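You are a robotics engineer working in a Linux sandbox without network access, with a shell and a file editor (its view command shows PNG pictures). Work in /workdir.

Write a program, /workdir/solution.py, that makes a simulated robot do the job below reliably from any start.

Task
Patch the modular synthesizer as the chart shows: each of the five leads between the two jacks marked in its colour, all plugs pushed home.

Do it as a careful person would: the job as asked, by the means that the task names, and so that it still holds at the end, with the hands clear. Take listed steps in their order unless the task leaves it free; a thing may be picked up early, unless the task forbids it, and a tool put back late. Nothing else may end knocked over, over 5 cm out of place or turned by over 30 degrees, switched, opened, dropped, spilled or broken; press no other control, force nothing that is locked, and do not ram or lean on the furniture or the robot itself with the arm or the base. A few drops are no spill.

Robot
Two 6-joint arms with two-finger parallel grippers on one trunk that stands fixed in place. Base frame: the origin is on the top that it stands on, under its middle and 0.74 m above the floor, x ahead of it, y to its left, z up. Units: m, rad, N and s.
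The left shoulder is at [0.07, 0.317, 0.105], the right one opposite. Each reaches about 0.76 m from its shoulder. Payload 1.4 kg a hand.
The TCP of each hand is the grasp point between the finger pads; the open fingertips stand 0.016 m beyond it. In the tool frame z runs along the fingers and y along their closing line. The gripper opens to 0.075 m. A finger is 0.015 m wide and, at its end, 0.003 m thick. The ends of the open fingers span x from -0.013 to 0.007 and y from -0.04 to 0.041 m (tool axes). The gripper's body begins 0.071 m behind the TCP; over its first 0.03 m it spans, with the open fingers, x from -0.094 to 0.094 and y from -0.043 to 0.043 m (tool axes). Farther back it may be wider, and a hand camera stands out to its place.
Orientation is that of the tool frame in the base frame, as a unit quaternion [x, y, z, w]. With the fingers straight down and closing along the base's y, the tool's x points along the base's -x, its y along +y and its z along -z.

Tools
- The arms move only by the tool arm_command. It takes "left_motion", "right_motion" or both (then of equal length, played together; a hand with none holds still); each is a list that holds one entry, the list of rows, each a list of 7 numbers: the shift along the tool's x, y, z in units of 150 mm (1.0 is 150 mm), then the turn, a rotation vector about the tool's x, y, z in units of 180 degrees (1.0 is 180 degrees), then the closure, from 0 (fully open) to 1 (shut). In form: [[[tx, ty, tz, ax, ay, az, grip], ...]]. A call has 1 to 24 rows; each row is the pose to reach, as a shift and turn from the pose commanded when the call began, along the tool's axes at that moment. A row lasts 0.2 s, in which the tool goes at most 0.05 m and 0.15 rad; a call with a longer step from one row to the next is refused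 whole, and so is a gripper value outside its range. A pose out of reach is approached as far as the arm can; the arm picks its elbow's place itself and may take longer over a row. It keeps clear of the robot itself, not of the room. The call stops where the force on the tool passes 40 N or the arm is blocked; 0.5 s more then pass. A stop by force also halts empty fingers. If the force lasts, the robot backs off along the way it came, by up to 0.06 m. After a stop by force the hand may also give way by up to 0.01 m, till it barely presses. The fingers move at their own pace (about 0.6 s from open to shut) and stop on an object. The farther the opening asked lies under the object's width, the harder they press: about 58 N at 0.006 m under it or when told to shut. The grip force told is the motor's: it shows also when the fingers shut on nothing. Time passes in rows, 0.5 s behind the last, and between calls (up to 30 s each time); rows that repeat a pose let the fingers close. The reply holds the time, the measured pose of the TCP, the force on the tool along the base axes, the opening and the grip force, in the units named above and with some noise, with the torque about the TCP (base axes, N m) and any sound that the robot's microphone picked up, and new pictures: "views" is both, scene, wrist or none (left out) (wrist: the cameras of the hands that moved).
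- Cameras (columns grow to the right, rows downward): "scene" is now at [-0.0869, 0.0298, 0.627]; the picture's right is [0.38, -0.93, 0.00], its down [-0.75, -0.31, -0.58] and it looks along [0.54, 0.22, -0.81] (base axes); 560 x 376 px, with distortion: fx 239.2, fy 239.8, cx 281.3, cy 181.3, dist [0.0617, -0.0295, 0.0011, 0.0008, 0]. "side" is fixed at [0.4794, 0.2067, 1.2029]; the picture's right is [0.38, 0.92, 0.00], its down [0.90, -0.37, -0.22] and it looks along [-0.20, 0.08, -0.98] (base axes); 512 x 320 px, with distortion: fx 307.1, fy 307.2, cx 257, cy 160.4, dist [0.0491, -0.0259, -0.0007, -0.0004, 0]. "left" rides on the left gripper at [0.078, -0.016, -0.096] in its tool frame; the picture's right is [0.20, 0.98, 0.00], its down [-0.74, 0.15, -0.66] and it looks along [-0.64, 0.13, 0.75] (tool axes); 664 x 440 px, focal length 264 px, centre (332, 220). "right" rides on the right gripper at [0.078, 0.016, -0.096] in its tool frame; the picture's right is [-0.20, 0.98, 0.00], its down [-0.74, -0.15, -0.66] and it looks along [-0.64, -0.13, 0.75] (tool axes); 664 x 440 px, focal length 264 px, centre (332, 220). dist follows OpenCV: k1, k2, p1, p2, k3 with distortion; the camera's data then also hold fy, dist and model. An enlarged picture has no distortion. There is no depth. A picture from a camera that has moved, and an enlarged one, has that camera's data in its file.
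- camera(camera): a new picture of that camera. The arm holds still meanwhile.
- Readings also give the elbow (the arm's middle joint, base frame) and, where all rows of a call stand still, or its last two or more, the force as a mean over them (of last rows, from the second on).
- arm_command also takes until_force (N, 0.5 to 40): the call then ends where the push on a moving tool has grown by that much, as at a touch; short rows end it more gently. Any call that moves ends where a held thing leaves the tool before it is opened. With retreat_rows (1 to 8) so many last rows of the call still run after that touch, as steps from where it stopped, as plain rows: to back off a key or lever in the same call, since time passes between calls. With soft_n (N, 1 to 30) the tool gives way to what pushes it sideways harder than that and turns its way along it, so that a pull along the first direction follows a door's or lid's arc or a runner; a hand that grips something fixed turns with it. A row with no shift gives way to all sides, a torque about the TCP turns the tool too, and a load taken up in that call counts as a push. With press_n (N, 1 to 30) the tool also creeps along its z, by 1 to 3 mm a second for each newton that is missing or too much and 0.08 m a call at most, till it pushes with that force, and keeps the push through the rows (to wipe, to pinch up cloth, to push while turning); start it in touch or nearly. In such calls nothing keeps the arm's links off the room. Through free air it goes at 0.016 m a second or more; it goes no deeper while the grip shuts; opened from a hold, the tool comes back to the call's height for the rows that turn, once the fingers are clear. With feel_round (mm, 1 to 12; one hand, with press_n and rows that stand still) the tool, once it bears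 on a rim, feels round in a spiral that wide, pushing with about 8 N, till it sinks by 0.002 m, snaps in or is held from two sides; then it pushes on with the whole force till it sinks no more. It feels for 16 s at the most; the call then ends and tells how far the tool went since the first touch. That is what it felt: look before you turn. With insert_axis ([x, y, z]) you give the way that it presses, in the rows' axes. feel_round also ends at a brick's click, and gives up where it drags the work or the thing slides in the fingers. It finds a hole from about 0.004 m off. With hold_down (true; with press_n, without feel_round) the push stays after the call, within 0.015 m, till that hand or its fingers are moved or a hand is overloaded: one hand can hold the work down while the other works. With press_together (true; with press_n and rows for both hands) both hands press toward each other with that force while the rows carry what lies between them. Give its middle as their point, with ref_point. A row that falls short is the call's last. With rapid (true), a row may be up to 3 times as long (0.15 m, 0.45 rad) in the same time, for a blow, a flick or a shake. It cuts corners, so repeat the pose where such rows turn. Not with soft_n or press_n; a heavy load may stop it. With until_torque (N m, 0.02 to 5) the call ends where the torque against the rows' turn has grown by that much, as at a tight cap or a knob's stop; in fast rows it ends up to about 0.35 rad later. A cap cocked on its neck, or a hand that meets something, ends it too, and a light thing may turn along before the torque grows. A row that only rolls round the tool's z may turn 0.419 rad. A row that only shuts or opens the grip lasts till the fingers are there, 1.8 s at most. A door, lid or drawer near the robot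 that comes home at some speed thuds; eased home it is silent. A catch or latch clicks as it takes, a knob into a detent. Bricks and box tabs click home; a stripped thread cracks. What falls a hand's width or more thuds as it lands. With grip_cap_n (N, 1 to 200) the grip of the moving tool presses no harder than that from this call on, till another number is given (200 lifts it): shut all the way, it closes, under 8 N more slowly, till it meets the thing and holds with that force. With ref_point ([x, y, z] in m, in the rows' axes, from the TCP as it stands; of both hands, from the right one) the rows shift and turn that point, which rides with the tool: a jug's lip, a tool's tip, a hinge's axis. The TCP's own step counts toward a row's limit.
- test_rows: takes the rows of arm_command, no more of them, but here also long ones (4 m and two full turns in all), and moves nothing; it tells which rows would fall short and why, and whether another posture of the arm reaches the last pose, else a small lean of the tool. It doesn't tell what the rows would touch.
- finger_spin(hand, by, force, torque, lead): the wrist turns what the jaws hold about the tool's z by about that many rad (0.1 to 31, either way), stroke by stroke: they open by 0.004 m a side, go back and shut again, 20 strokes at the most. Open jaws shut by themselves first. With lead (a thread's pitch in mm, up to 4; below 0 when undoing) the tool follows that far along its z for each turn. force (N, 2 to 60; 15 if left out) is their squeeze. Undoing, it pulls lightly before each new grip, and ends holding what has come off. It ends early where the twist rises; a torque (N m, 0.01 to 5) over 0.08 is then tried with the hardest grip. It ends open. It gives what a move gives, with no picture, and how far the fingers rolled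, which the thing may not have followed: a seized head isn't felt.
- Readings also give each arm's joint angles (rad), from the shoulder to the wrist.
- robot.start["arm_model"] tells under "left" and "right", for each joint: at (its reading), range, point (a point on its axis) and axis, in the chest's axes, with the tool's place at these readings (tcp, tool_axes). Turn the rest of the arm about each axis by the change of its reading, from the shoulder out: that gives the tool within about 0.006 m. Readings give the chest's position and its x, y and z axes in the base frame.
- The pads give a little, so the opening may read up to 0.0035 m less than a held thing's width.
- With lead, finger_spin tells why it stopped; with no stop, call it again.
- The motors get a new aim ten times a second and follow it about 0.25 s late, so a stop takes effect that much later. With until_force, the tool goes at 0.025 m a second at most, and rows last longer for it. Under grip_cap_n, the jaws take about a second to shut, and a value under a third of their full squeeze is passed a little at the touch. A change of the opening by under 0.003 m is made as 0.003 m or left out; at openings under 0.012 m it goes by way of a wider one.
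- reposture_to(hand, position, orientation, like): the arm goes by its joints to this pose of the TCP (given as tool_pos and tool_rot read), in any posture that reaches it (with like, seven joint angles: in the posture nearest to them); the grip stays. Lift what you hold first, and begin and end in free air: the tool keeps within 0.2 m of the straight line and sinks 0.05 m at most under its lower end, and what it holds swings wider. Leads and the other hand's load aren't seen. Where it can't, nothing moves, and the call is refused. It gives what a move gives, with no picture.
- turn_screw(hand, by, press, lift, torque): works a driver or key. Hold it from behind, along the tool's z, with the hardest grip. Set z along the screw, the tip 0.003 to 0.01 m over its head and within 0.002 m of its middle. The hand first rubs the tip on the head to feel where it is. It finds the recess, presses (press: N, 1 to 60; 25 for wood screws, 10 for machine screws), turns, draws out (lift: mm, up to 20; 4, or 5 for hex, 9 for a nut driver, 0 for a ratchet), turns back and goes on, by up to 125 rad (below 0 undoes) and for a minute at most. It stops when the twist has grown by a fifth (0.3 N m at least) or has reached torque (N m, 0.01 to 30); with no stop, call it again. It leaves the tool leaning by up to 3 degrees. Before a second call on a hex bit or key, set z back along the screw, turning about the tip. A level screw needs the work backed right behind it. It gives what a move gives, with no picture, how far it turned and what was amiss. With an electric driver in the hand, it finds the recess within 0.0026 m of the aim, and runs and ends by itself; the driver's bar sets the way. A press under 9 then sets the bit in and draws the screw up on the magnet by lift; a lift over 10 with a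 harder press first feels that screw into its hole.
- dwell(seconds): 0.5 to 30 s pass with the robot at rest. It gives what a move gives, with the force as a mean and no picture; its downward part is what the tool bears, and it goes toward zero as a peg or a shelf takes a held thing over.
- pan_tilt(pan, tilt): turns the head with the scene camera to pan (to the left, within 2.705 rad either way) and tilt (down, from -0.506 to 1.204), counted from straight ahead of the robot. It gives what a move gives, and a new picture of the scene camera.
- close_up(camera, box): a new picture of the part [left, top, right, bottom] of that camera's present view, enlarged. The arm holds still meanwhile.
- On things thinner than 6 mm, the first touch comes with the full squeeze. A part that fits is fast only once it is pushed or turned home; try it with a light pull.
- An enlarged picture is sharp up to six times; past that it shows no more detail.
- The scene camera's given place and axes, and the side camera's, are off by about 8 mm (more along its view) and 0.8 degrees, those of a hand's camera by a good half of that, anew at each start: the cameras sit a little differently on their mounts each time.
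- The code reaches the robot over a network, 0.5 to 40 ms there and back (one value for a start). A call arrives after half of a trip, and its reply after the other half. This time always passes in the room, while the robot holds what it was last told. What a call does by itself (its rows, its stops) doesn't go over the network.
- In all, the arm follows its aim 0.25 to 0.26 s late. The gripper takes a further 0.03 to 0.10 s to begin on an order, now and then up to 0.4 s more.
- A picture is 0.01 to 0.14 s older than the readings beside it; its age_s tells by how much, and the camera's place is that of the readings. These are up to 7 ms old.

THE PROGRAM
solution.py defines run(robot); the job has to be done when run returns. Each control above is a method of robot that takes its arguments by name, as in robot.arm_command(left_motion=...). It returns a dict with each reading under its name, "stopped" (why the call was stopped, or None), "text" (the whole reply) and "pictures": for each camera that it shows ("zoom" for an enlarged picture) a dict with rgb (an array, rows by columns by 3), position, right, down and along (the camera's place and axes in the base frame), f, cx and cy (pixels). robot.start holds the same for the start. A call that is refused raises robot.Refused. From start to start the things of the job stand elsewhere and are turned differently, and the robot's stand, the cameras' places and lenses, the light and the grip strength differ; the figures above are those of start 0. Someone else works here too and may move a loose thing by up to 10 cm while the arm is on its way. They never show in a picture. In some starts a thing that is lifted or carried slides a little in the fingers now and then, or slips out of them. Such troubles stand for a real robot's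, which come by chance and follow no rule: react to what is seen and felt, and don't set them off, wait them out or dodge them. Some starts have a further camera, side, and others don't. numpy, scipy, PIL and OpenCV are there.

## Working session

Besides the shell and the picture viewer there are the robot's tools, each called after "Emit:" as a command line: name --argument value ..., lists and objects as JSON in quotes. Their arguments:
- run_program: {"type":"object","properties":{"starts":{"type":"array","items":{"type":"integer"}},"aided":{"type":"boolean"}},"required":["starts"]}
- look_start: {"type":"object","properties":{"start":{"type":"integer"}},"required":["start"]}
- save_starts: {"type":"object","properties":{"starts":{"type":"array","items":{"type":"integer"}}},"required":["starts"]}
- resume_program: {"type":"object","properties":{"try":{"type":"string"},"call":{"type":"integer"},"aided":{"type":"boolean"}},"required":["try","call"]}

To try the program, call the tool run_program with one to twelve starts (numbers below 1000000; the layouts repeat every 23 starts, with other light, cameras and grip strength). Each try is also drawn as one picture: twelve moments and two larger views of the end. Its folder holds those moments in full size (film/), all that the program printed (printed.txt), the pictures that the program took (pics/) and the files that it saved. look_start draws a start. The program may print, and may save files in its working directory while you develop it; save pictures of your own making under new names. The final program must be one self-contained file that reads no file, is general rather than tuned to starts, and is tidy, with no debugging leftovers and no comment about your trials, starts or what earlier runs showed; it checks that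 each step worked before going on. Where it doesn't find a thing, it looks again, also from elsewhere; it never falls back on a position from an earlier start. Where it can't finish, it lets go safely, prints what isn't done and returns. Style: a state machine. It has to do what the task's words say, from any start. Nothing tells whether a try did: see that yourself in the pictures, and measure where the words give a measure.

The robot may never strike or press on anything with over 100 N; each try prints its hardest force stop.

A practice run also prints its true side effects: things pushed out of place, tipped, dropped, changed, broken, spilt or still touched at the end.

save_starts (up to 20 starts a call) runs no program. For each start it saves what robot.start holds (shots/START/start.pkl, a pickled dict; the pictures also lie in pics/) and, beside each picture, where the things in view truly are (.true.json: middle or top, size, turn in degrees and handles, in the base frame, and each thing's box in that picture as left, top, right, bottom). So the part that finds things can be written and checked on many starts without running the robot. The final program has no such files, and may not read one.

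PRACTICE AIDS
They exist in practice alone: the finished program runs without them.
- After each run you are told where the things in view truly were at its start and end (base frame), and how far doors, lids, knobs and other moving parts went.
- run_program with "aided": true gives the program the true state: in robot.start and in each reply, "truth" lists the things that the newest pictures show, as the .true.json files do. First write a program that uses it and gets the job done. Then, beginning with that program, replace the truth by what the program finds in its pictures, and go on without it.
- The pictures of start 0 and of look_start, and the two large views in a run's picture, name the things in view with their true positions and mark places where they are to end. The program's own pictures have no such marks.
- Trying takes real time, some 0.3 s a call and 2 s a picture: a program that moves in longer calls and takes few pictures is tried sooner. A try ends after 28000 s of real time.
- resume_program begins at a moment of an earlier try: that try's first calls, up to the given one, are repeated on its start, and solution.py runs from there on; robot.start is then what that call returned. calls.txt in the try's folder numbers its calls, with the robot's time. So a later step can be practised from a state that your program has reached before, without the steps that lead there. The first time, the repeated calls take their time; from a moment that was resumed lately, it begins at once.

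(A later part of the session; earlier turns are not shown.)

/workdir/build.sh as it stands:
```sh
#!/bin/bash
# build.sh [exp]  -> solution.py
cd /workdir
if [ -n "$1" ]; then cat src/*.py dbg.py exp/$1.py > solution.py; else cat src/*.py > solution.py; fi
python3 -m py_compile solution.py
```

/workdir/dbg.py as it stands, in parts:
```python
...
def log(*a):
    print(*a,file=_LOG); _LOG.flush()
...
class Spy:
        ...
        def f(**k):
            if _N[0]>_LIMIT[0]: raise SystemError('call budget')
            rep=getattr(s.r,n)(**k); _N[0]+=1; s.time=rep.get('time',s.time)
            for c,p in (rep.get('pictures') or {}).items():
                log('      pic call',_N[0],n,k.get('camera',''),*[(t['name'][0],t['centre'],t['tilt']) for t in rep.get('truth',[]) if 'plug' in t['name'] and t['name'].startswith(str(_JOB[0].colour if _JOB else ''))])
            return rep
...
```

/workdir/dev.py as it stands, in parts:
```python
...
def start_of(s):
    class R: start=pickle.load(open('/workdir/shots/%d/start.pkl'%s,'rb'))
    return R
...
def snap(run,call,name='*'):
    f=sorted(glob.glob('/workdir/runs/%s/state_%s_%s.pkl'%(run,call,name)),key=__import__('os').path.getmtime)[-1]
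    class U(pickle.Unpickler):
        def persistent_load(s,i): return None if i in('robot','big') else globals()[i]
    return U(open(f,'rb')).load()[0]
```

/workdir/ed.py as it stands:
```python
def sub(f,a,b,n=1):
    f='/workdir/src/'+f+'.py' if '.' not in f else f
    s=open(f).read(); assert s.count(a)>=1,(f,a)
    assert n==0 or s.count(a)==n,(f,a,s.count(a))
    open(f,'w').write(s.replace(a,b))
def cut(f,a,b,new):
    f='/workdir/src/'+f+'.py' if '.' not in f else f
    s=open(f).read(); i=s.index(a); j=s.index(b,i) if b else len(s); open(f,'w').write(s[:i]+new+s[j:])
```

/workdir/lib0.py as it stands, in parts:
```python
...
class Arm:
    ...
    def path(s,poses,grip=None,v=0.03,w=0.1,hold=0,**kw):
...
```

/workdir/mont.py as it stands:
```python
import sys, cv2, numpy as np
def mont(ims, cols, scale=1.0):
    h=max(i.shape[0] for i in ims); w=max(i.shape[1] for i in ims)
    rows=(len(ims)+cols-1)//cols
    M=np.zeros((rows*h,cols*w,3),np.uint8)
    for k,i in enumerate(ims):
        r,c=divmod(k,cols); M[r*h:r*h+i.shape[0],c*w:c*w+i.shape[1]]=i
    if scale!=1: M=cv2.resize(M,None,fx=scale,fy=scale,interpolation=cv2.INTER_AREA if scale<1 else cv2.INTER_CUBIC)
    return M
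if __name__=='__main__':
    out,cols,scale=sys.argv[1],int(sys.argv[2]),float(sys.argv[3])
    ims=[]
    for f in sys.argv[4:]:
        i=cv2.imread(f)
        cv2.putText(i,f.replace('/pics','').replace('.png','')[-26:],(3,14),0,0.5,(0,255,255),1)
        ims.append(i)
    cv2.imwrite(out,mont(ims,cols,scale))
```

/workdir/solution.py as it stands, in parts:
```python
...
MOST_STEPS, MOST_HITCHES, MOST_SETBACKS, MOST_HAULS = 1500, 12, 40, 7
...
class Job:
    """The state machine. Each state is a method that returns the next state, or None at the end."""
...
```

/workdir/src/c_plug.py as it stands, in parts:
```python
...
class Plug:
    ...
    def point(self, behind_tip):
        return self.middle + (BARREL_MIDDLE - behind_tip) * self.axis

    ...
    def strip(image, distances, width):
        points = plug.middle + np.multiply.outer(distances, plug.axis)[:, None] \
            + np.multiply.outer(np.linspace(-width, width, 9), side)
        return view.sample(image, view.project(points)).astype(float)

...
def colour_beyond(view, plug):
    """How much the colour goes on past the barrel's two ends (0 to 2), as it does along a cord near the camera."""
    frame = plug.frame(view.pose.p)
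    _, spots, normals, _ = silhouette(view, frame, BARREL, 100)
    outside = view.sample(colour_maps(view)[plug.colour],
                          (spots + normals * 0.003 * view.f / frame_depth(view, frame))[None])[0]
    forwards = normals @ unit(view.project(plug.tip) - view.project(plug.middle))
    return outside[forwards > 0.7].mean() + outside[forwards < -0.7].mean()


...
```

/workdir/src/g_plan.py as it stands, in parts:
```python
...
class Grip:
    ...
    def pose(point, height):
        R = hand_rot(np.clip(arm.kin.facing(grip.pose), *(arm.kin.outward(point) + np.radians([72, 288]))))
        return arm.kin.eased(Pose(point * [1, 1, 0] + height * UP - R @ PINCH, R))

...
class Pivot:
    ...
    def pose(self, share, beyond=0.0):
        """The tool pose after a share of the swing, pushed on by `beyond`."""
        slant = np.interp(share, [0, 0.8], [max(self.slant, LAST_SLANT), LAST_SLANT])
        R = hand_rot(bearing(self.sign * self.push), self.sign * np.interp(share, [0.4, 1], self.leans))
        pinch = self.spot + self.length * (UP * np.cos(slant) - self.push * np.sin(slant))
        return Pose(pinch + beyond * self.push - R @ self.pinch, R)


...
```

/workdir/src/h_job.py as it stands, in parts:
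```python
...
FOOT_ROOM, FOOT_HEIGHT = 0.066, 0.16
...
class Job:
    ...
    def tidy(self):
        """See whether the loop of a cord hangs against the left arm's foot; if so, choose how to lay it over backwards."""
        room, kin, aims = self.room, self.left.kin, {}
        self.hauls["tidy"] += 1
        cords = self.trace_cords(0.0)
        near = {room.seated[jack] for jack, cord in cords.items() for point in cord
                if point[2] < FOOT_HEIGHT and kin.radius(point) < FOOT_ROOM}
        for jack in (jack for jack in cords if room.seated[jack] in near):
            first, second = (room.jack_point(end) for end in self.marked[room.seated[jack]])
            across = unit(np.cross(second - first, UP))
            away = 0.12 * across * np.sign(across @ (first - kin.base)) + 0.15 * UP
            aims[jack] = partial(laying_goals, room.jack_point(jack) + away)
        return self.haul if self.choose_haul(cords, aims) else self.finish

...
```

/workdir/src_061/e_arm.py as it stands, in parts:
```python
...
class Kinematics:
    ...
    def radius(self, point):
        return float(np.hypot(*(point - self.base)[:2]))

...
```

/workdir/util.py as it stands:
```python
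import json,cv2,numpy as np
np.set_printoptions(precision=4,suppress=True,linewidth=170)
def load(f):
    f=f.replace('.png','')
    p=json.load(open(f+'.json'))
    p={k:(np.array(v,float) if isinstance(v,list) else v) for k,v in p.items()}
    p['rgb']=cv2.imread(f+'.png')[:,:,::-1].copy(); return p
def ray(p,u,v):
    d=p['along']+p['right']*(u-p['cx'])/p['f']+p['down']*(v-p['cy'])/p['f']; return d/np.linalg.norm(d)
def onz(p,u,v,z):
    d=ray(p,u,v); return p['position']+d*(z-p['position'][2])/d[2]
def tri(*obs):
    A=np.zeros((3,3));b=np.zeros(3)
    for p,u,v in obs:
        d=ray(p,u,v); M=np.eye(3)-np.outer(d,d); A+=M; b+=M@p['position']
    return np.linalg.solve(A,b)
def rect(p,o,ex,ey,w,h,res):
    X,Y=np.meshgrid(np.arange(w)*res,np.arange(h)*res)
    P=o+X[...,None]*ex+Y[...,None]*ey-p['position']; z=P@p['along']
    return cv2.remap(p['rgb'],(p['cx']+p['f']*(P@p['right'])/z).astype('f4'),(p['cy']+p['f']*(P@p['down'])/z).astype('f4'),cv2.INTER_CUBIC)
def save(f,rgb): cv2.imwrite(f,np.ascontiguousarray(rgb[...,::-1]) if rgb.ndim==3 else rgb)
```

```bash
cd /workdir && grep -n "def box_distance" -A8 src/*.py; grep -n "def choose_haul" -A60 src/h_job.py; grep -n "def haul" -A50 src/h_job.py; grep -n "def laying_goals" -A20 src/*.py; cat dev.py | head -70; sed -n 1,16p src/h_job.py; grep -n "def radius" -B2 -A5 src/e_arm.py; grep -n "self.base" src/*.py; ls runs/061_start149 | head -50
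```

```text
src/a_geom.py:69:def box_distance(points, low, high):
src/a_geom.py-70-    gap = np.maximum(low - points, points - high)
src/a_geom.py-71-    return np.linalg.norm(np.maximum(gap, 0), axis=-1) + np.minimum(gap.max(axis=-1), 0)
src/a_geom.py-72-
src/a_geom.py-73-
src/a_geom.py-74-def rod_distance(points, a, b):
src/a_geom.py-75-    share = np.clip((points - a) @ (b - a) / max((b - a) @ (b - a), 1e-12), 0, 1)
src/a_geom.py-76-    return np.linalg.norm(points - a - share[..., None] * (b - a), axis=-1)
src/a_geom.py-77-
309:    def choose_haul(self, cords, aims):
310-        """Choose where to take one of the traced cords and how to carry it; tells whether there is any way."""
311-        self.grip, self.haul_way = best_haul(self.room, self.left, cords, aims, self.tried_points)
312-        return bool(self.grip)
313-
314-    def views(self):
315-        """Pictures of the table, first of where the present lead is likely to be, each with the area that it shows."""
316-        room, likely = self.room, self.whereabouts.get(self.colour)
317-        right_side = room.panel.out([0.06, -0.33, -PANEL_Z])
318-        if likely is None or room.panel.into(likely)[1] < -CASE_Y:
319-            self.make_way(self.left)
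320-            yield self.head.look(right_side, 0.26), right_side, 0.32
321-        spots = [room.panel.out([x, y, -PANEL_Z]) for x, y in SPOTS]
322-        if likely is not None:
323-            spots = [likely, likely] + sorted(spots, key=lambda spot: np.linalg.norm(spot - likely))
324-        for spot in spots:
325-            arm = self.left if self.left.kin.radius(spot) < self.right.kin.radius(spot) + 0.1 else self.right
326-            self.make_way(arm)
327-            pose = lookout(room, arm, spot, self.eyes)
328-            if pose:
329-                self.travel(arm, pose)
330-                self.eyes.append(pose.out(arm.mount.p))
331-                yield arm.look(spot, 1.1), spot, 0.2
332-        self.go_to_rest()
333-        for centre, radius in ((room.panel.p, 0.2), (right_side, 0.3)):
334-            yield self.head.look(centre, radius), centre, radius + 0.05
335-
336-    # -- states
337-
338-    def survey(self):
339-        """Find the synthesizer and read the chart; if that fails, with the left arm elsewhere and in a wider view."""
340-        self.go_to_rest()
341-        for aside, radius in ((0.0, 0.26), (0.0, 0.36), (0.13, 0.3), (-0.13, 0.3)):
342-            view, guess = self.head.look([0.28, 0.26 + aside, 0.09], radius), Pose([0.21, 0.26 + aside, PANEL_Z], np.eye(3))
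343-            panel, seen = fit_panel(view, search_panel(view, guess, JACKS, 0.13, 0.25), JACKS, 0.01)
344-            reading = read_chart(view, panel) if len(seen) >= 13 else None
345-            if reading:
346-                sight = panel.p - view.pose.p
347-                self.head_panel, self.room.panel = panel, Pose(panel.p, exp_rot(UP * bearing(panel.R[:, 0])))
348-                self.room.chart, self.marked = reading
349-                self.room.shift(sight * (PANEL_Z - panel.p[2]) / sight[2])
350-                return self.choose_lead
351-            self.travel(self.left, post(self.left, 1.75, 0.42, 0.14, 20))
352-        return self.finish
353-
354-    def choose_lead(self):
355-        if not self.marked:
356-            return self.survey
357-        self.tries.clear()
358-        leads = [colour for colour in ORDER
359-                 if self.hitches[colour] < MOST_HITCHES and not self.home.issuperset(self.marked[colour])]
360-        if self.in_doubt or not leads and not self.inspected:
361-            return self.inspect
362-        if not leads:
363-            return self.tidy if self.home and self.hauls["tidy"] < MOST_HAULS else self.finish
364-        self.colour, self.inspected = min(leads, key=lambda colour: self.hitches[colour] // 5), False
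365-        self.jack = next((jack for jack in self.seated_ends() if jack not in self.home), None)
366-        return self.revisit if self.jack else self.search
367-
368-    def search(self):
369-        self.attempt("find the plug", 6)
393:    def haul(self):
394-        """Take a cord so lightly that it slips rather than pulls, carry it to its new place and let go."""
395-        arm, self.inspected, self.snags = self.left, False, 0
396-        arm.jaws = self.grip.opening
397-        self.take_cord()
398-        self.tried_points.append(self.grip.point)
399-        if self.holding():
400-            arm.set_jaws(0.0, grip_cap_n=3)
401-            offset = arm.aim.p - self.grip.pose.p
402-            with suppress(Hitch):
403-                self.proceed(arm, [pose.shifted(offset * 0.8 ** k) for k, pose in enumerate(self.haul_way)])
404-        arm.set_jaws(REGRIP_OPENING, grip_cap_n=200)
405-        return self.lift_clear
406-
407-    def approach(self):
408-        """Come over the plug, and choose the grip anew by what the hand sees there."""
409-        self.attempt("reach the plug", 10)
410-        if self.may_fetch() and self.tries["reach the plug"] > 4 + self.tries["move the plug"]:
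411-            return self.fetch
412-        before, place = self.grip, self.grip.plug.middle
413-        arm = self.arm = before.arm
414-        self.make_way(arm)
415-        arm.jaws = WORK_OPENING
416-        self.travel(arm, hover_pose(arm, before.pose))
417-        view = arm.look(place, 1.5)
418-        arm.calibrate(view)
419-        plugs = self.room.loose_plugs(view, self.colour, place, 0.09, before.plug)[:2]
420-        found = plugs and self.choose_grip(plugs, self.room_near(arm, plugs[0].middle), view)
421-        if found and self.grip.is_near(before):
422-            return self.close_in
423-        if not found or turn_between(self.grip.pose.R, before.pose.R) > 0.6:
424-            self.shunned_rots.append(before.pose.R)
425-        return self.approach if found else self.search
426-
427-    def close_in(self):
428-        """Come down to just over the plug, and look once more."""
429-        arm, plug = self.arm, self.grip.plug
430-        arm.jaws = self.grip.opening
431-        arm.go(backed(self.grip.pose, LOW))
432-        plugs = self.room.loose_plugs(arm.look(plug.middle, 2.0), self.colour, plug.middle, 0.04, plug)
433-        misses = [np.linalg.norm(seen.middle - plug.middle) + 0.02 * np.linalg.norm(seen.axis - plug.axis) for seen in plugs]
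434-        if plugs and min(misses) < 0.02:
435-            self.grip = self.grip.renewed(self.room, plugs[np.argmin(misses)])
436-        elif plugs and plugs[0].score > plug.score - 0.1 and self.choose_grip(plugs[:1], self.room):
437-            arm.go(hover_pose(arm, arm.aim.shifted(LOW * arm.aim.R[:, 2])))
438-            return self.approach
439-        arm.go(backed(self.grip.pose, LOW))
440-        arm.go(arm.corrected(backed(self.grip.pose, LOW)))
441-        return self.take
442-
443-    def take(self):
src/g_plan.py:172:def laying_goals(place, cord, k):
src/g_plan.py-173-    """Where to carry the k-th point of a cord to lay its loop over towards a place, as a list of (cost, goal)."""
src/g_plan.py-174-    way, reach = place - cord[0], haul_reach(min(k, 0.87 * CORD_LENGTH / CORD_STEP - k))
src/g_plan.py-175-    return [(9 * (CORD_LENGTH - reach), cord[0] + unit(way) * min(reach, np.linalg.norm(way)))]
src/g_plan.py-176-
src/g_plan.py-177-
src/g_plan.py-178-def dragging_goals(room, place, cord, k):
src/g_plan.py-179-    """Where to carry the k-th point of a cord to drag its loose plug to a place on the table, as a list of (cost, goal)."""
src/g_plan.py-180-    goals, tip = cord[0] + haul_reach(k) * HAUL_WAYS, cord[-1] + PLUG_LENGTH * unit(cord[-1] - cord[-4])
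src/g_plan.py-181-    offsets, rest = (tip - goals) * [1, 1, 0], (len(cord) - 1 - k) * CORD_STEP + PLUG_LENGTH
src/g_plan.py-182-    spans = np.minimum(np.linalg.norm(offsets, axis=1), np.sqrt(np.maximum(rest ** 2 - goals[:, 2] ** 2, 0)))
src/g_plan.py-183-    tips = goals * [1, 1, 0] + unit(offsets) * spans[:, None]
src/g_plan.py-184-    costs = 15 * np.linalg.norm(tips - place, axis=1) + 25 * np.maximum(0.03 - room.case_distance(tips), 0) \
src/g_plan.py-185-        + 30 * np.maximum(0.07 - np.linalg.norm((tips - tip)[:, :2], axis=1), 0) \
src/g_plan.py-186-        + 10 * rest + 8 * np.linalg.norm((goals - place)[:, :2], axis=1)
src/g_plan.py-187-    return [(costs[n], goals[n]) for n in np.argsort(costs)[:6]]
src/g_plan.py-188-
src/g_plan.py-189-
src/g_plan.py-190-def best_haul(room, arm, cords, aims, shunned):
src/g_plan.py-191-    """The best grip on a traced cord, off the `shunned` points, and the path on which to carry it.
src/g_plan.py-192-
import glob,json,time,pickle,sys
for _f in sorted(glob.glob('/workdir/src/*.py')): exec(compile(open(_f).read(),_f,'exec'))
from util import load,save
from mont import mont
def V(f): return View(load(f))
def true_panel(c,yaw):
    R=exp_rot(UP*np.radians(yaw+90)); return Pose(np.array([c[0],c[1],PANEL_Z])+R@[-0.028,0,0],R)
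def draw(v,plugs,im=None):
    im=v.rgb.copy() if im is None else im
    for p in plugs:
        fr=p.frame(v.pose.p)
        for o in (BARREL,SHAFT,BOOT):
            h=silhouette(v,fr,o,10)[3]
            cv2.polylines(im,[np.round(h*8).astype(np.int32)],True,(0,255,255),1,cv2.LINE_AA,3)
        u=v.project(p.middle); cv2.putText(im,'%.2f'%p.score,(int(u[0])+12,int(u[1])),0,0.4,(255,255,255),1)
    return im
def truth(s):
    T={}
    for f in sorted(glob.glob('/workdir/shots/%d/pics/*.true.json'%s)):
        d=json.load(open(f))
        for t in (d if isinstance(d,list) else d.get('things',d)): T[(t['name'],tuple(t['centre']))]=t
    return list(T.values())
def start_of(s):
    class R: start=pickle.load(open('/workdir/shots/%d/start.pkl'%s,'rb'))
    return R
def panel_of(s):
    t=[t for k in range(s%23,40,23) for t in truth(k) if 'synth' in t['name']]; return true_panel(t[0]['centre'],t[0]['yaw']) if t else None
def ps(p): return None if p is None else '%s %s tilt%d dir%d pitch%.1f s%.2f'%(p.colour,p.middle.round(4),np.degrees(np.arccos(-p.axis[2])),np.degrees(bearing(p.axis)),np.degrees(pitch_in_hand(p)),p.score)
def room_of(s,panel=None):
    R=start_of(s); room=Room([Arm(R,'left'),Arm(R,'right')]); room.panel=panel or panel_of(s); room.chart=chart_frame(room.panel); return room
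np.set_printoptions(precision=4,suppress=True,linewidth=200)
def snap(run,call,name='*'):
    f=sorted(glob.glob('/workdir/runs/%s/state_%s_%s.pkl'%(run,call,name)),key=__import__('os').path.getmtime)[-1]
    class U(pickle.Unpickler):
        def persistent_load(s,i): return None if i in('robot','big') else globals()[i]
    return U(open(f,'rb')).load()[0]


# ------------------------------------------------------------------ the job

ORDER = ["yellow", "purple", "green", "blue", "red"]
HOME_RISE, SNAG_LAG, STUCK_LAG, CLEAR_HEIGHT = 0.0017, 0.012, 0.013, 0.21
MOST_STEPS, MOST_HITCHES, MOST_SETBACKS, MOST_HAULS = 1500, 12, 40, 7
# Within this distance of its axis and below this height, a cord may touch the left arm's foot.
FOOT_ROOM, FOOT_HEIGHT = 0.066, 0.16
# The least opening that the fingers read when they have shut on each part of a lead.
THINNEST = {PINCH_AT: 0.0100, CORD_AT: 0.0006, SHAFT_AT: 0.0024}
# A plug that lies farther out than this may swing off the table when its lead is taken by the other end.
BRINK = 0.37
# Places round the synthesizer to look at, in the panel's frame.
SPOTS = [(0.14, 0.34), (0.06, 0.23), (0.06, -0.23), (0.12, -0.40), (0.2, 0.48), (-0.1, 0.28), (-0.1, -0.28)]
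# Ways out from under a cord: a move towards the camera's side (m), a lean that way and a turn (degrees).
53-        return outward + (bearing(pose.R[:, 0]) - outward) % (2 * np.pi)
54-
55:    def radius(self, point):
56-        return float(np.hypot(*(point - self.base)[:2]))
57-
58-    def joints(self, pose):
59-        """The joint angles for a tool pose, limits not applied; the arm is stretched towards one that is too far."""
60-        wrist = pose.out(self.wrist) - self.base
src/e_arm.py:40:        self.base, self.wrist, self.tool_R = points[0] * [1, 1, 0], tool.into(wrist), tool.R
src/e_arm.py:41:        self.shoulder = (points[1] - self.base)[[0, 2]]
src/e_arm.py:48:        return bearing(np.asarray(point) - self.base)
src/e_arm.py:56:        return float(np.hypot(*(point - self.base)[:2]))
src/e_arm.py:60:        wrist = pose.out(self.wrist) - self.base
src/e_arm.py:84:        return self.base + np.array(points) @ [heading(turn), UP]
src/e_arm.py:108:        gaps = np.minimum(rod_distance(centres, self.base, self.base + 0.075 * UP) - 0.05,
calls.txt
cords_1117.pkl
film
film.png
log.txt
pics
printed.txt
solution.py
state_0_survey.pkl
state_1012_take_aim.pkl
state_1014_align.pkl
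state_1022_enter.pkl
state_1025_feel.pkl
state_1031_check.pkl
state_1033_regrip.pkl
state_1037_press.pkl
state_1045_check.pkl
state_1047_lift_clear.pkl
state_1047_withdraw.pkl
state_1053_choose_lead.pkl
state_1053_inspect.pkl
state_1069_choose_lead.pkl
state_1069_tidy.pkl
state_1117_finish.pkl
state_119_carry.pkl
state_119_turn_plug.pkl
state_131_take_aim.pkl
state_133_align.pkl
state_143_enter.pkl
state_147_check.pkl
state_149_regrip.pkl
state_153_press.pkl
state_15_close_in.pkl
state_161_check.pkl
state_163_lift_clear.pkl
state_163_withdraw.pkl
state_169_choose_lead.pkl
state_169_search.pkl
state_170_approach.pkl
state_173_close_in.pkl
state_177_take.pkl
state_182_lay_down.pkl
state_191_approach.pkl
state_199_close_in.pkl
state_19_take.pkl
state_203_take.pkl
state_207_choose_jack.pkl
state_208_turn_plug.pkl
state_232_carry.pkl
state_232_turn_plug.pkl
```

```bash
cd /workdir && cat > e99.py <<'EOF'
exec(open('ed.py').read())
sub('c_plug','''    return outside[forwards > 0.7].mean() + outside[forwards < -0.7].mean()
''','''    return sum(outside[end].mean() for end in (forwards > 0.7, forwards < -0.7) if end.any())
''')
sub('h_job','''FOOT_ROOM, FOOT_HEIGHT = 0.066, 0.16
''','''FOOT_ROOM, FOOT_HEIGHT = 0.066, 0.16
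# The same for the plate under the foot: how far its room extends from the foot's middle, along the base's axes.
PLATE_ROOM = np.array([0.042, 0.107, 0.077])
''')
sub('h_job','''                if point[2] < FOOT_HEIGHT and kin.radius(point) < FOOT_ROOM}
''','''                if point[2] < FOOT_HEIGHT and kin.radius(point) < FOOT_ROOM or (abs(point - kin.base) < PLATE_ROOM).all()}
''')
EOF
python3 e99.py && cat > t93.py <<'EOF'
from dev import *
for run in ('061_start149','061_start145','054_start124'):
    fs=sorted(glob.glob('runs/%s/cords_*.pkl'%run),key=lambda f:int(f.split('_')[-1][:-4]))
    st=sorted(glob.glob('runs/%s/state_*_tidy.pkl'%run),key=lambda f:int(f.split('_')[-2]))
    if not st: continue
    cords=pickle.load(open(fs[-1],'rb'))
    job=snap(run,st[-1].split('_')[-2],'tidy')
    job.trace_cords=lambda x: cords
    t=time.time()
    r=job.tidy()
    print(run,r.__name__,time.time()-t, job.left.kin.base)
    if r.__name__=='haul':
        print(job.grip.point, job.grip.pose.p, [p.p.round(3) for p in job.haul_way])
    for j,c in cords.items():
        m=(abs(c-job.left.kin.base)<PLATE_ROOM).all(axis=1)
        if m.any(): print(j,job.room.seated[j],np.flatnonzero(m),len(c),c[m])
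EOF
python3 t93.py
```

```text
061_start149 haul 0.6832070350646973 [0.0599 0.3    0.    ]
[0.1062 0.1875 0.048 ] [0.1028 0.1868 0.0544] [array([0.101, 0.185, 0.064]), array([0.101, 0.184, 0.079]), array([0.102, 0.184, 0.094]), array([0.103, 0.185, 0.11 ]), array([0.104, 0.186, 0.125]), array([0.104, 0.188, 0.141]), array([0.117, 0.187, 0.157]), array([0.13 , 0.188, 0.174]), array([0.141, 0.192, 0.193]), array([0.15 , 0.198, 0.212]), array([0.165, 0.2  , 0.213]), array([0.18 , 0.203, 0.213]), array([0.196, 0.207, 0.212]), array([0.207, 0.209, 0.207]), array([0.219, 0.211, 0.201]), array([0.23 , 0.213, 0.194]), array([0.241, 0.217, 0.187])]
(2, 2) purple [26 27 28 29 30 31 32] 34 [[0.0925 0.2149 0.0756]
 [0.0898 0.2113 0.0716]
 [0.0881 0.2079 0.067 ]
 [0.0877 0.2045 0.0621]
 [0.088  0.2003 0.0578]
 [0.0896 0.196  0.0539]
 [0.0932 0.1935 0.0497]]
(3, 2) purple [26 27 28 29 30 31 32] 34 [[0.0907 0.1947 0.0508]
 [0.0884 0.1984 0.055 ]
 [0.0874 0.202  0.0597]
 [0.0876 0.2056 0.0645]
 [0.0885 0.2099 0.0685]
 [0.0906 0.2139 0.0725]
 [0.0939 0.2176 0.0759]]
061_start145 haul 3.614603281021118 [0.0601 0.3    0.    ]
[0.1465 0.218  0.1544] [0.1432 0.2223 0.1593] [array([0.14 , 0.227, 0.168]), array([0.14 , 0.226, 0.169]), array([0.141, 0.225, 0.171]), array([0.142, 0.224, 0.172]), array([0.144, 0.222, 0.174]), array([0.145, 0.22 , 0.175]), array([0.148, 0.218, 0.17 ]), array([0.151, 0.216, 0.164]), array([0.153, 0.214, 0.158]), array([0.155, 0.213, 0.152]), array([0.16 , 0.21 , 0.152]), array([0.165, 0.207, 0.152]), array([0.175, 0.2  , 0.141])]
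(2, 2) purple [26 27 28 29] 34 [[0.0904 0.2339 0.0754]
 [0.0905 0.2368 0.0702]
 [0.0932 0.2394 0.0655]
 [0.0969 0.2422 0.0617]]
(3, 2) purple [29] 30 [[0.0977 0.2437 0.0604]]
054_start124 haul 3.9828240871429443 [0.0599 0.3001 0.    ]
[0.1888 0.2849 0.0879] [0.1867 0.2846 0.0927] [array([0.186, 0.283, 0.103]), array([0.187, 0.284, 0.115]), array([0.187, 0.285, 0.128]), array([0.187, 0.285, 0.141]), array([0.194, 0.286, 0.147]), array([0.201, 0.288, 0.152]), array([0.215, 0.29 , 0.152]), array([0.229, 0.292, 0.141])]
(2, 1) yellow [27] 28 [[0.1013 0.2661 0.0654]]
```

```bash
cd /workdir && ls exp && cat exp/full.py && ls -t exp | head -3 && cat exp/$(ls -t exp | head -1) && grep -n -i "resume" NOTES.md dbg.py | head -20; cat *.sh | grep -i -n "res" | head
```

```text
_cords41.py
car.py
car2.py
car3.py
e1.py
e2.py
e3.py
e4.py
e5.py
e6.py
e7.py
fc.py
feel1.py
first.py
full.py
haul.py
haul2.py
haul3.py
hook1.py
hp.py
pa.py
pb.py
pc.py
piv3.py
pr.py
pv.py
rest.py
short.py
sync1.py
tr.py
two.py
views.py
yel.py
def run(robot):
    job=Job(Spy(robot)); drive(job,job.survey,hook=peek,until=lambda j,n: sum(j.hitches.values())>=22 or j.setbacks>14,calls=2800); job.report()
yel.py
car3.py
car2.py
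def run(robot):
    job=Job(Spy(robot)); drive(job,job.survey,hook=peek,until=lambda j,n: len(j.home)>=2 and n=='lift_clear' or sum(j.hitches.values())>=4,calls=260)
    if len(job.home)==2:
        log('== tidy yellow call',_N[0]); snapshot(job,'tidy'); job.trace_cords(0.0)
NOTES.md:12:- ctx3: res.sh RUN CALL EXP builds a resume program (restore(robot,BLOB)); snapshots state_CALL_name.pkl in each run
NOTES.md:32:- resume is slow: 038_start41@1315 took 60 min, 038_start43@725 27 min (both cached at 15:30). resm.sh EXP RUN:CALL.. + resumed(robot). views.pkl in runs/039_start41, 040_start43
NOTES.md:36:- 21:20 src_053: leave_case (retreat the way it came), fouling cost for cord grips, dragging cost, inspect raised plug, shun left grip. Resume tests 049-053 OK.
11:# res.sh RUN CALL EXP : build solution.py that resumes from a snapshot (variable BLOB)
17:print('BLOB=%r'%base64.b64encode(zlib.compress(open(f,'rb').read())))" >> solution.py
21:# resm.sh EXP RUN:CALL ... : resume program for several moments (picks the snapshot by the robot's time)
32:    print(f,t,file=sys.stderr); B[t]=base64.b64encode(zlib.compress(open(f,'rb').read()))
34:print("def resumed(robot): return restore(robot,BLOBS[min(BLOBS,key=lambda t:abs(t-robot.start['time']))])")
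39:./st.sh $1 | sed 's/search://g; s/appr clos/ac/g; s/alig ente regr pres lift/OK/g; s/ carr / /g; s/reco lift/rl/g' | tr '\n' ' ' | sed 's/ \+/ /g'; echo
```

```bash
cd /workdir && cat dbg.py | head -120; ls *.sh; sed -n 1060,1075p runs/061_start149/calls.txt | cut -c1-200
```

```text
np.set_printoptions(precision=4,suppress=True,linewidth=220)
_LOG=open('log.txt','w')
def log(*a):
    print(*a,file=_LOG); _LOG.flush()
def things(r,name): return [t for t in r.get('truth',[]) if t['name']==name]
def extra(a): return [l.replace('hand out of reach, approached as far as the arm can','OOR')[:130] for l in a.reply['text'].split('\n') if not l.startswith(('left_','right_','chest','head ','time','stops so far')) and 'joints allow' not in l]
def say(a,tag=''):
    log('   ',a.side[0],tag,'t%.1f'%a.reply['time'],'p',a.pose.p.round(3),'z',a.pose.R[:,2].round(2),'f%d'%np.degrees(bearing(a.pose.R[:,0])),'err',np.round((a.pose.p-a.aim.p)*1e3,1),'F',np.array(a.reply[a.side+'_contact_force']),'o',a.opening,a.reply[a.side+'_grip_force'],*extra(a))
def true_panel(c,yaw):
    R=exp_rot(UP*np.radians(yaw+90)); return Pose(np.array([c[0],c[1],PANEL_Z])+R@[-0.028,0,0],R)
def ps(p): return None if p is None else '%s %s ax%s dir%d pitch%d s%.2f'%(p.colour,p.middle.round(4),p.axis.round(2),np.degrees(bearing(p.axis)),np.degrees(pitch_in_hand(p)),p.score)
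_N=[0]; _LIMIT=[2000]
class Spy:
    def __init__(s,r): s.r=r; s.start=r.start; s.Refused=r.Refused; s.time=0
    def __getattr__(s,n):
        def f(**k):
            if _N[0]>_LIMIT[0]: raise SystemError('call budget')
            rep=getattr(s.r,n)(**k); _N[0]+=1; s.time=rep.get('time',s.time)
            for c,p in (rep.get('pictures') or {}).items():
                log('      pic call',_N[0],n,k.get('camera',''),*[(t['name'][0],t['centre'],t['tilt']) for t in rep.get('truth',[]) if 'plug' in t['name'] and t['name'].startswith(str(_JOB[0].colour if _JOB else ''))])
            return rep
        return f
_JOB=[]
def _wrap(owner,name,show):
    f=owner[name] if isinstance(owner,dict) else getattr(owner,name)
    def g(*a,**k):
        r=f(*a,**k); show(r,*a,**k); return r
    g.__name__=name
    if isinstance(owner,dict): owner[name]=g
    else: setattr(owner,name,g)
_wrap(Arm,'follow',lambda r,a,*x,**k: say(a,'T' if k.get('turn')==0.145 else ''))
_wrap(Room,'loose_plugs',lambda r,*a,**k: log('      loose',[ps(p) for p in r]))
_wrap(Room,'route',lambda r,*a,**k: log('      route',r[0] and len(r[0]),'gap %.3f'%r[1],'top %.2f'%max(p.p[2] for p in r[0] or [a[2]])))
_wrap(globals(),'held_plug',lambda r,*a,**k: log('      held',ps(r),'tip',r.tip))
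_wrap(globals(),'fit_panel',lambda r,*a,**k: log('      panel',r[0].p,np.degrees(log_rot(r[0].R)).round(1),len(r[1]),*([{k:round(float(v),2) for k,v in r[1].items()}] if len(a[2])==15 and a[3]==0.01 and _JOB[0].room.seated else [])))
_wrap(globals(),'best_drop',lambda r,*a,**k: log('      drop',r and ps(a[2].moved(r))))
_wrap(globals(),'best_pivot',lambda r,*a,**k: log('      pivot',r and (r.spot.round(3),'push',int(np.degrees(bearing(r.push))),'slant',int(np.degrees(r.slant)),np.degrees(r.leans).round(),'L%.3f'%r.length,'strain %.3f w%d'%(a[3].moved(r.pose(0,-0.022)).strain(a[2]),np.degrees(a[3].moved(r.pose(0,-0.022)).winding)))))
_wrap(globals(),'best_stance',lambda r,*a,**k: log('      stance',a[5],'r%.3f'%a[1].kin.radius(a[2].out(jack_place(a[5]))),'pitch%d'%np.degrees(pitch_in_hand(a[3])),'%.2f'%r[0],r[1] is not None and int(np.degrees(bearing(r[1][:,0])))))
_wrap(globals(),'standing_plug',lambda r,*a,**k: log('      standing',a[3],'rise %.4f s%.2f'%(r.rise,r.score)))
_wrap(Job,'tip_over_jack',lambda r,j: log('      tip',(r*1e3).round(1),'tilt',np.degrees((j.left.pose.R@j.held.axis)@j.panel.R)[:2].round(1),'k%.1f'%(j.farther[2]*1e3)))
_wrap(Arm,'settle',lambda r,a: log('      settle'))
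_wrap(globals(),'lookout',lambda r,*a: log('      lookout',a[2].round(2),r and r.p.round(2)))
_wrap(Arm,'reaches',lambda r,*a: r or log('      unreachable'))
_wrap(Job,'choose_grip',lambda r,j,*a,**k: log('      grip',r and (j.grip.arm.side,j.grip.to_insert,j.grip.at,np.round(np.array(j.grip.gaps)*1e3).tolist(),ps(j.grip.plug),j.grip.pose.R[:,2].round(2),int(np.degrees(bearing(j.grip.pose.R[:,0]))))))
import pickle,io,base64,zlib,types
class _P(pickle.Pickler):
    def persistent_id(s,o):
        if isinstance(o,Spy): return 'robot'
        if isinstance(o,type) and globals().get(o.__name__) is o and o.__name__ in _OWN: return o.__name__
        if isinstance(o,np.ndarray) and o.size>50000: return 'big'
_OWN=('Job','Arm','Head','Room','Pose','View','Plug','Kinematics','Cord','Grip')
def snapshot(job,name):
    b=io.BytesIO(); _P(b).dump((job,name,_N[0])); open('state_%d_%s.pkl'%(_N[0],name),'wb').write(b.getvalue())
def restore(robot,blob):
    spy=Spy(robot); spy.time=robot.start.get('time',0)
    class U(pickle.Unpickler):
        def persistent_load(s,i): return spy if i=='robot' else None if i=='big' else globals()[i]
    job,name,_N[0]=U(io.BytesIO(zlib.decompress(base64.b64decode(blob)))).load(); _JOB[:]=[job]
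    for a in job.room.arms: a.__dict__.setdefault('calibrated',False)
    for k in ('shunned_rots','shunned_spots','tried_points'): job.__dict__.setdefault(k,[])
    job.__dict__.setdefault('hauls',Counter())
    return job,getattr(job,name)
def drive(job,state,until=None,hook=None,calls=1500):
    _JOB[:]=[job]; _LIMIT[0]=_N[0]+calls
    while state:
        snapshot(job,state.__name__)
        log('==',state.__name__,job.colour,'call',_N[0],'t%.0f'%job.robot.time)
        name=state.__name__; t0=__import__('time').process_time()
        try: state=state()
        except (Hitch,job.robot.Refused) as e:
            t='SNAG' if isinstance(e,Snag) else str(e).replace('stopped in ','').replace('(left hand)','')
            log('HITCH',t); state=job.after(e)
        t0=__import__('time').process_time()-t0
        if t0>4: log('      cpu %.0f'%t0)
        if hook: hook(job,name)
        if until and until(job,name): break
    print('seated',len(job.room.seated),'home',len(job.home),'hitches',sum(job.hitches.values()))
def peek(job,name):
    if name=='lift_clear':
        job.head.look(job.room.panel.out([0.03,0,0.04]),0.24)
def jac(kin,q):
    p=kin.tool(q); J=np.zeros((6,6))
    for i in range(6):
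        d=kin.tool(q+1e-5*np.eye(6)[i]); J[:,i]=np.r_[d.p-p.p,log_rot(d.R@p.R.T)]/1e-5
    return J
def jlog(a):
    q=np.array(a.reply[a.side+'_joint angles'])[[0,1,3,4,5,6]]; qm=a.kin.joints(a.pose); qc=a.kin.joints(a.aim)
    tau=jac(a.kin,qm).T@np.r_[a.force,a.reply[a.side+'_moment']]
    log('      J dq',((qc-qm)*1e3).round(1),'tau',tau.round(2),'M',a.reply[a.side+'_moment'],'qerr',((q-qm)*1e3).round(0))
_wrap(Job,'meet_case',lambda r,j,p,w: log('      wall %.1f slant %d'%((r.spot-p.spot)@p.push*1e3,np.degrees(r.slant))))
_wrap(Job,'room_near',lambda r,j,a,p: r is j.room or log('      drift',((j.room.panel.into(p)-r.panel.into(p))*1e3).round(0)))
_wrap(globals(),'fingers_offset',lambda r,*a: log('      fingers',r is not None and (r*1e3).round(1)))
def _cords(r,j,d):
    pickle.dump({k:v for k,v in r.items()},open('cords_%d.pkl'%_N[0],'wb'))
    log('      cords',*['%s%s n%d r%.3f'%(j.room.seated[k][0],k,len(c),min(j.left.kin.radius(p)+(p[2]>FOOT_HEIGHT) for p in c)) for k,c in r.items()])
_wrap(Job,'trace_cords',_cords)
_wrap(globals(),'best_haul',lambda r,*a: log('      haul',r[0] and (r[0].point.round(3),r[0].plug.axis.round(2),np.round(np.array(r[0].gaps)*1e3),r[0].pose.R[:,2].round(2),int(np.degrees(bearing(r[0].pose.R[:,0]))),len(r[1]),r[1][-1].p.round(3),int(np.degrees(bearing(r[1][-1].R[:,0]))))))
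build.sh
lg.sh
res.sh
resm.sh
s2.sh
seg.sh
st.sh
tl.sh
1060 1005.0 s arm_command
1061 1005.8 s arm_command
1062 1006.5 s arm_command
1063 1007.3 s arm_command
1064 1008.0 s arm_command
1065 1008.7 s arm_command
1066 1009.5 s arm_command
1067 1010.2 s arm_command
1068 1011.9 s arm_command
1069 1012.0 s close_up
1070 1017.8 s arm_command
1071 1020.3 s arm_command
1072 1021.2 s arm_command
1073 1021.2 s camera
1074 1023.3 s arm_command
1075 1024.1 s arm_command
```

```bash
cd /workdir && python3 - <<'EOF'
import glob,os
for n in ('048','054','061'):
    for d in sorted(glob.glob('runs/%s_*'%n)):
        L=open(d+'/log.txt').read().split('\n')
        st=[l for l in L if l.startswith('==')]
        calls=len(open(d+'/calls.txt').read().split('\n'))
        ts=[os.path.getmtime(f) for f in glob.glob(d+'/state_*.pkl')]+[os.path.getmtime(f) for f in glob.glob(d+'/pics/*')]
        print(d,len(st),calls,'min %.0f'%((max(ts)-min(ts))/60), 'hitch',sum(l.startswith('HITCH') for l in L), open(d+'/printed.txt').read().strip().split('\n')[-1][:60])
EOF
sed -n '/^def run/,$p' src/h_job.py; grep -n "def attempt" -A10 src/h_job.py
```

```text
runs/048_start100 327 2420 min 29976148 hitch 13 seated 10 home 10 hitches 18
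runs/048_start102 254 1919 min 29976134 hitch 1 seated 10 home 10 hitches 1
runs/048_start105 217 1202 min 29976112 hitch 3 seated 10 home 10 hitches 2
runs/048_start106 252 1592 min 29976128 hitch 1 seated 10 home 10 hitches 3
runs/048_start109 230 1649 min 29976149 hitch 0 seated 10 home 10 hitches 1
runs/048_start111 220 1393 min 29976116 hitch 0 seated 10 home 10 hitches 2
runs/048_start94 209 1204 min 29976111 hitch 1 seated 10 home 10 hitches 1
runs/048_start95 267 1566 min 29976142 hitch 3 seated 10 home 10 hitches 3
runs/048_start96 221 1375 min 29976124 hitch 2 seated 10 home 10 hitches 2
runs/048_start97 232 1416 min 29976117 hitch 2 seated 10 home 10 hitches 2
runs/048_start98 257 1467 min 29976126 hitch 1 seated 10 home 10 hitches 1
runs/048_start99 321 2802 min 29976144 hitch 10 SystemError: call budget
runs/054_start115 215 1367 min 29976391 hitch 1 seated 10 home 10 hitches 1
runs/054_start116 214 1449 min 29976408 hitch 1 seated 10 home 10 hitches 1
runs/054_start122 199 1143 min 29976364 hitch 0 seated 10 home 10 hitches 0
runs/054_start124 241 1902 min 29976418 hitch 0 seated 10 home 10 hitches 0
runs/054_start126 192 1164 min 29976363 hitch 0 seated 10 home 10 hitches 0
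runs/054_start127 202 1226 min 29976364 hitch 0 seated 10 home 10 hitches 0
runs/054_start130 225 1334 min 29976369 hitch 2 seated 10 home 10 hitches 2
runs/054_start131 229 1377 min 29976374 hitch 0 seated 10 home 10 hitches 3
runs/054_start133 194 1247 min 29976367 hitch 0 seated 10 home 10 hitches 1
runs/054_start135 282 2266 min 29976390 hitch 2 seated 10 home 10 hitches 2
runs/054_start136 209 1225 min 29976367 hitch 0 seated 10 home 10 hitches 0
runs/054_start137 257 1555 min 29976396 hitch 4 seated 10 home 10 hitches 4
runs/061_start138 303 2448 min 29976772 hitch 6 seated 10 home 10 hitches 5
runs/061_start139 240 1421 min 29976725 hitch 2 seated 10 home 10 hitches 2
runs/061_start140 238 1366 min 29976726 hitch 3 seated 10 home 10 hitches 3
runs/061_start141 213 1307 min 29976718 hitch 1 seated 10 home 10 hitches 3
runs/061_start142 222 1453 min 29976728 hitch 1 seated 10 home 10 hitches 1
runs/061_start143 376 2269 min 29976781 hitch 10 seated 10 home 10 hitches 11
runs/061_start144 228 1389 min 29976753 hitch 4 seated 10 home 10 hitches 2
runs/061_start145 219 1343 min 29976743 hitch 1 seated 10 home 10 hitches 1
runs/061_start146 213 1286 min 29976721 hitch 2 seated 10 home 10 hitches 2
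runs/061_start147 238 1456 min 29976731 hitch 2 seated 10 home 10 hitches 2
runs/061_start148 258 1879 min 29976788 hitch 1 seated 10 home 10 hitches 1
runs/061_start149 193 1134 min 29976730 hitch 0 seated 10 home 10 hitches 0
def run(robot):
    job = Job(robot)
    state, steps = job.survey, 0
    while state is not None:
        steps += 1
        if steps == MOST_STEPS:
            job.hitches.update(dict.fromkeys(ORDER, MOST_HITCHES))
        try:
            state = state()
        except (Hitch, robot.Refused, ValueError, cv2.error) as trouble:
            state = job.after(trouble)
    job.report()
53:    def attempt(self, step, most):
54-        """Count a try at a step for the present plug."""
55-        self.tries[step] += 1
56-        if self.tries[step] > most:
57-            raise Hitch(f"too many tries to {step}")
58-
59-    def holding(self):
60-        return self.arm.jaws == 0 and THINNEST[self.pinch_at] < self.arm.opening < 0.0165
61-
62-    def check_hold(self):
63-        if not self.holding():
```

```bash
cd /workdir && grep -n "self.reply" src/*.py | head -8 && cat > e100.py <<'EOF'
exec(open('ed.py').read())
sub('h_job','MOST_STEPS, MOST_HITCHES, MOST_SETBACKS, MOST_HAULS = 1500, 12, 40, 7','MOST_STEPS, MOST_SECONDS, MOST_HITCHES, MOST_SETBACKS, MOST_HAULS = 700, 3600, 12, 40, 7')
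sub('h_job','''        if steps == MOST_STEPS:
''','''        if steps > MOST_STEPS or job.left.reply["time"] > MOST_SECONDS:
''')
EOF
python3 e100.py && ./build.sh && rm -rf src_062 && cp -r src src_062 && wc solution.py && grep -n "pickle\|open(\|log(\|print(\|truth" solution.py; awk 'length>130' solution.py; python3 -m pyflakes solution.py 2>/dev/null | head; diff -r src_061 src; python3 - <<'EOF'
from dev import *
R=start_of(0); j=Job(R); print(j.left.reply['time'])
for run in ('061_start138','061_start143'):
    print(open('runs/%s/calls.txt'%run).read().strip().split('\n')[-1])
EOF
sed -n '/    def recover/,/    def [a-z_]*(/p' solution.py; sed -n '/    def inspect/,/    def tidy/p' solution.py
```

```text
src/e_arm.py:155:        self.reply = reply
src/e_arm.py:179:            self.aim, text = rows[k:k + 24][-1], self.reply["text"]
src/e_arm.py:182:                reason = self.reply["stopped"]
src/e_arm.py:191:        reply, side, self.aim = self.reply, self.side, self.pose
  2556  16141 134957 solution.py
156:    return np.log(view.rgb.min(axis=2).astype(np.float32) + 12.0)
216:    log = np.log(cv2.GaussianBlur(view.rgb.astype(np.float32), (0, 0), 0.7) + 7.0)
367:        return cord.mean() - 0.7 * np.log(np.percentile(light, 70) + 15)
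513:    light = np.log(cv2.GaussianBlur(view.rgb.astype(np.float32).mean(axis=2), (0, 0), 0.4 * millimetre) + 25)
553:    light = np.log(cv2.GaussianBlur(view.rgb.astype(np.float32).mean(axis=2), (0, 0), 0.2 * millimetre) + 10)
747:    light = np.log(view.rgb.max(axis=2).astype(np.float32) + 12.0)
2538:            print("Not done: the synthesizer or its chart was not found, so no lead is patched.")
2542:                print(f"Not done: {missing} of the {colour} lead's two plugs not home.")
diff -r src_061/c_plug.py src/c_plug.py
180c180
<     return outside[forwards > 0.7].mean() + outside[forwards < -0.7].mean()
---
>     return sum(outside[end].mean() for end in (forwards > 0.7, forwards < -0.7) if end.any())
diff -r src_061/h_job.py src/h_job.py
7c7
< MOST_STEPS, MOST_HITCHES, MOST_SETBACKS, MOST_HAULS = 1500, 12, 40, 7
---
> MOST_STEPS, MOST_SECONDS, MOST_HITCHES, MOST_SETBACKS, MOST_HAULS = 700, 3600, 12, 40, 7
9a10,11
> # The same for the plate under the foot: how far its room extends from the foot's middle, along the base's axes.
> PLATE_ROOM = np.array([0.042, 0.107, 0.077])
779c781
<                 if point[2] < FOOT_HEIGHT and kin.radius(point) < FOOT_ROOM}
---
>                 if point[2] < FOOT_HEIGHT and kin.radius(point) < FOOT_ROOM or (abs(point - kin.base) < PLATE_ROOM).all()}
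821c823
<         if steps == MOST_STEPS:
---
>         if steps > MOST_STEPS or job.left.reply["time"] > MOST_SECONDS:
0.0
2447 2464.0 s arm_command
2268 2306.7 s arm_command
    def recover(self):
        """After a hitch: lay a held plug on the table or, failing that, on what is below it; open the fingers."""
        arm, self.pinch_at = self.arm, CORD_AT
        if self.held is not None and self.holding() and self.jack not in self.room.seated:
            self.tries["recover"] += 1
            if self.tries["recover"] == 1:
                self.tries["move the plug"] = 0
                arm.set_jaws(0.0, grip_cap_n=200)
                self.proceed(arm, plumb_line(arm, (0.015, 0.03)))
                return self.lay_down
            if self.tries["recover"] == 2:
                self.proceed(arm, list(takewhile(lambda pose: self.room.clearance(arm, pose, 0.014, self.held) > 0.002,
                                                 plumb_line(arm, -np.arange(0.01, 0.3, 0.01)))))
        if self.held is not None:
            self.whereabouts[self.colour], self.held = arm.pose.p * [1, 1, 0], None
        arm.set_jaws(WORK_OPENING, grip_cap_n=200)
        return self.lift_clear

    def inspect(self):
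    def inspect(self):
        """With the arms out of the way, see whether the synthesizer has moved and how the plugs sit."""
        room = self.room
        self.go_to_rest()
        self.in_doubt, self.inspected = False, True
        view = self.head.look(room.panel.p + 0.02 * UP, 0.18)
        panel, rings = fit_panel(view, search_panel(view, self.head_panel, room.free_jacks(), 0.1, 0.2), JACKS, 0.01)
        if len(rings.keys() & room.free_jacks()) < 0.6 * len(room.free_jacks()):
            return self.choose_lead
        shift, turn = (panel.p - self.head_panel.p) * [1, 1, 0], bearing(self.head_panel.R.T @ panel.R[:, 0])
        if np.linalg.norm(shift) > 0.007 or abs(turn) > 0.04:
            self.head_panel, room.panel = panel, Pose(room.panel.p + shift, exp_rot(UP * turn) @ room.panel.R)
        plugs = {jack: standing_plug(view, colour, panel, jack) for colour in ORDER for jack in self.marked[colour]}
        usual = np.median([plug.rise for plug in plugs.values() if plug.score > 0.6] + [0.0008] * 2)
        for jack, plug in plugs.items():
            bare = rings.get(jack, 0) > 0.85 and not (plug.score > 0.75 and plug.rise > 0.008)
            if bare and plug.score < 0.4:
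                room.seated.pop(jack, None)
                self.home.discard(jack)
            elif plug.score > 0.6 and not bare:
                room.seated[jack] = plug.colour
                if jack in self.home and plug.rise > usual + 0.0012 * (1 + self.doubts[jack]):
                    self.doubts[jack] += 1
                    self.home.discard(jack)
        return self.choose_lead

    def tidy(self):
```

```bash
cd /workdir && sed -n 135,215p src/e_arm.py; grep -n "\.read(\|\.note(" src/*.py
```

```text
    def __init__(self, robot, side):
        self.robot, self.side = robot, side
        self.kin = Kinematics(robot.start, side)
        self.absorb(robot.start)
        self.aim, self.jaws, self.snapped = self.pose, FULL_OPENING, False
        pictures = robot.start["pictures"]
        self.lens = View((pictures if side in pictures else robot.camera(camera=side)["pictures"])[side])
        self.mount, self.calibrated = self.pose.inverse() * self.lens.pose, False
        self.calibrate(self.lens)

    def calibrate(self, view):
        """Unless it is done, correct the camera's place, and a view's with it, by where that view shows the open fingers."""
        view.pose = self.mount
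        offset = None if self.calibrated else fingers_offset(view, self.opening)
        if offset is not None:
            self.mount, self.calibrated = self.mount.shifted(-offset), True
        view.pose = self.pose * self.mount

    def absorb(self, reply):
        side = self.side
        self.reply = reply
        self.pose = Pose(reply[side + "_tool_pos"], Rotation.from_quat(reply[side + "_tool_rot"]).as_matrix())
        self.opening, self.force = reply[side + "_opening"], float(np.linalg.norm(reply[side + "_contact_force"]))

    def motion(self, poses):
        closure = float(np.clip(1 - self.jaws / FULL_OPENING, 0, 1))
        steps = [self.aim.inverse() * pose for pose in poses]
        return {self.side + "_motion": [[[*map(float, s.p / 0.15), *map(float, log_rot(s.R) / np.pi), closure]
                                         for s in steps]]}

    def reaches(self, poses):
        return "fall short" not in self.robot.test_rows(**self.motion(poses))["text"]

    def follow(self, poses, step=0.025, turn=0.1, hold=0, **options):
        """Go through the poses on straight lines, in rows of at most `step` and `turn`."""
        rows, last = [], self.aim
        for pose in poses:
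            shift, twist = pose.p - last.p, log_rot(last.R.T @ pose.R)
            n = max(1, int(np.ceil(max(np.linalg.norm(shift) / step, np.linalg.norm(twist) / turn))))
            rows += [Pose(last.p + shift * k / n, last.R @ exp_rot(twist * k / n)) for k in range(1, n + 1)]
            last = pose
        rows += [last] * hold
        for k in range(0, len(rows), 24):
            self.absorb(self.robot.arm_command(**self.motion(rows[k:k + 24]), **options))
            self.aim, text = rows[k:k + 24][-1], self.reply["text"]
            self.snapped |= "snap" in text
            if "commanded pose is now the measured" in text:
                reason = self.reply["stopped"]
                self.settle()
                raise Hitch(reason)
            if "out of reach" in text:
                self.settle()
                break

    def settle(self):
        """Command the pose that the arm has, after a call that left its command somewhere else."""
        reply, side, self.aim = self.reply, self.side, self.pose
        with suppress(self.robot.Refused):
            self.absorb(self.robot.reposture_to(hand=side, position=reply[side + "_tool_pos"],
                                                orientation=reply[side + "_tool_rot"], like=reply[side + "_joint angles"]))

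    def go(self, pose, **options):
        self.follow([pose], **options)

    def shift(self, delta, **options):
        self.go(self.aim.shifted(delta), **options)

    def corrected(self, target):
        """The command, moved by what the measured pose lacks of the target."""
        lag = self.aim.p - self.pose.p
        return Pose(target.p + unit(lag) * min(np.linalg.norm(lag), 0.012), target.R @ self.pose.R.T @ self.aim.R)

    def lag(self, direction, point=np.zeros(3)):
        """How far a point of the tool trails its command."""
        return float((self.aim.out(point) - self.pose.out(point)) @ direction)

    def bear(self, rest, point, way, ahead, force):
        """Exert a force along `way` at a point of the tool that is `ahead` of the command `rest`; tells how far it is then."""
        self.go(self.kin.loaded(rest.shifted(way * ahead), point, force * way), step=0.004, turn=0.04)
        return (self.pose.out(point) - rest.out(point)) @ way - UNREAD_FLEX * self.lag(way, point)
```

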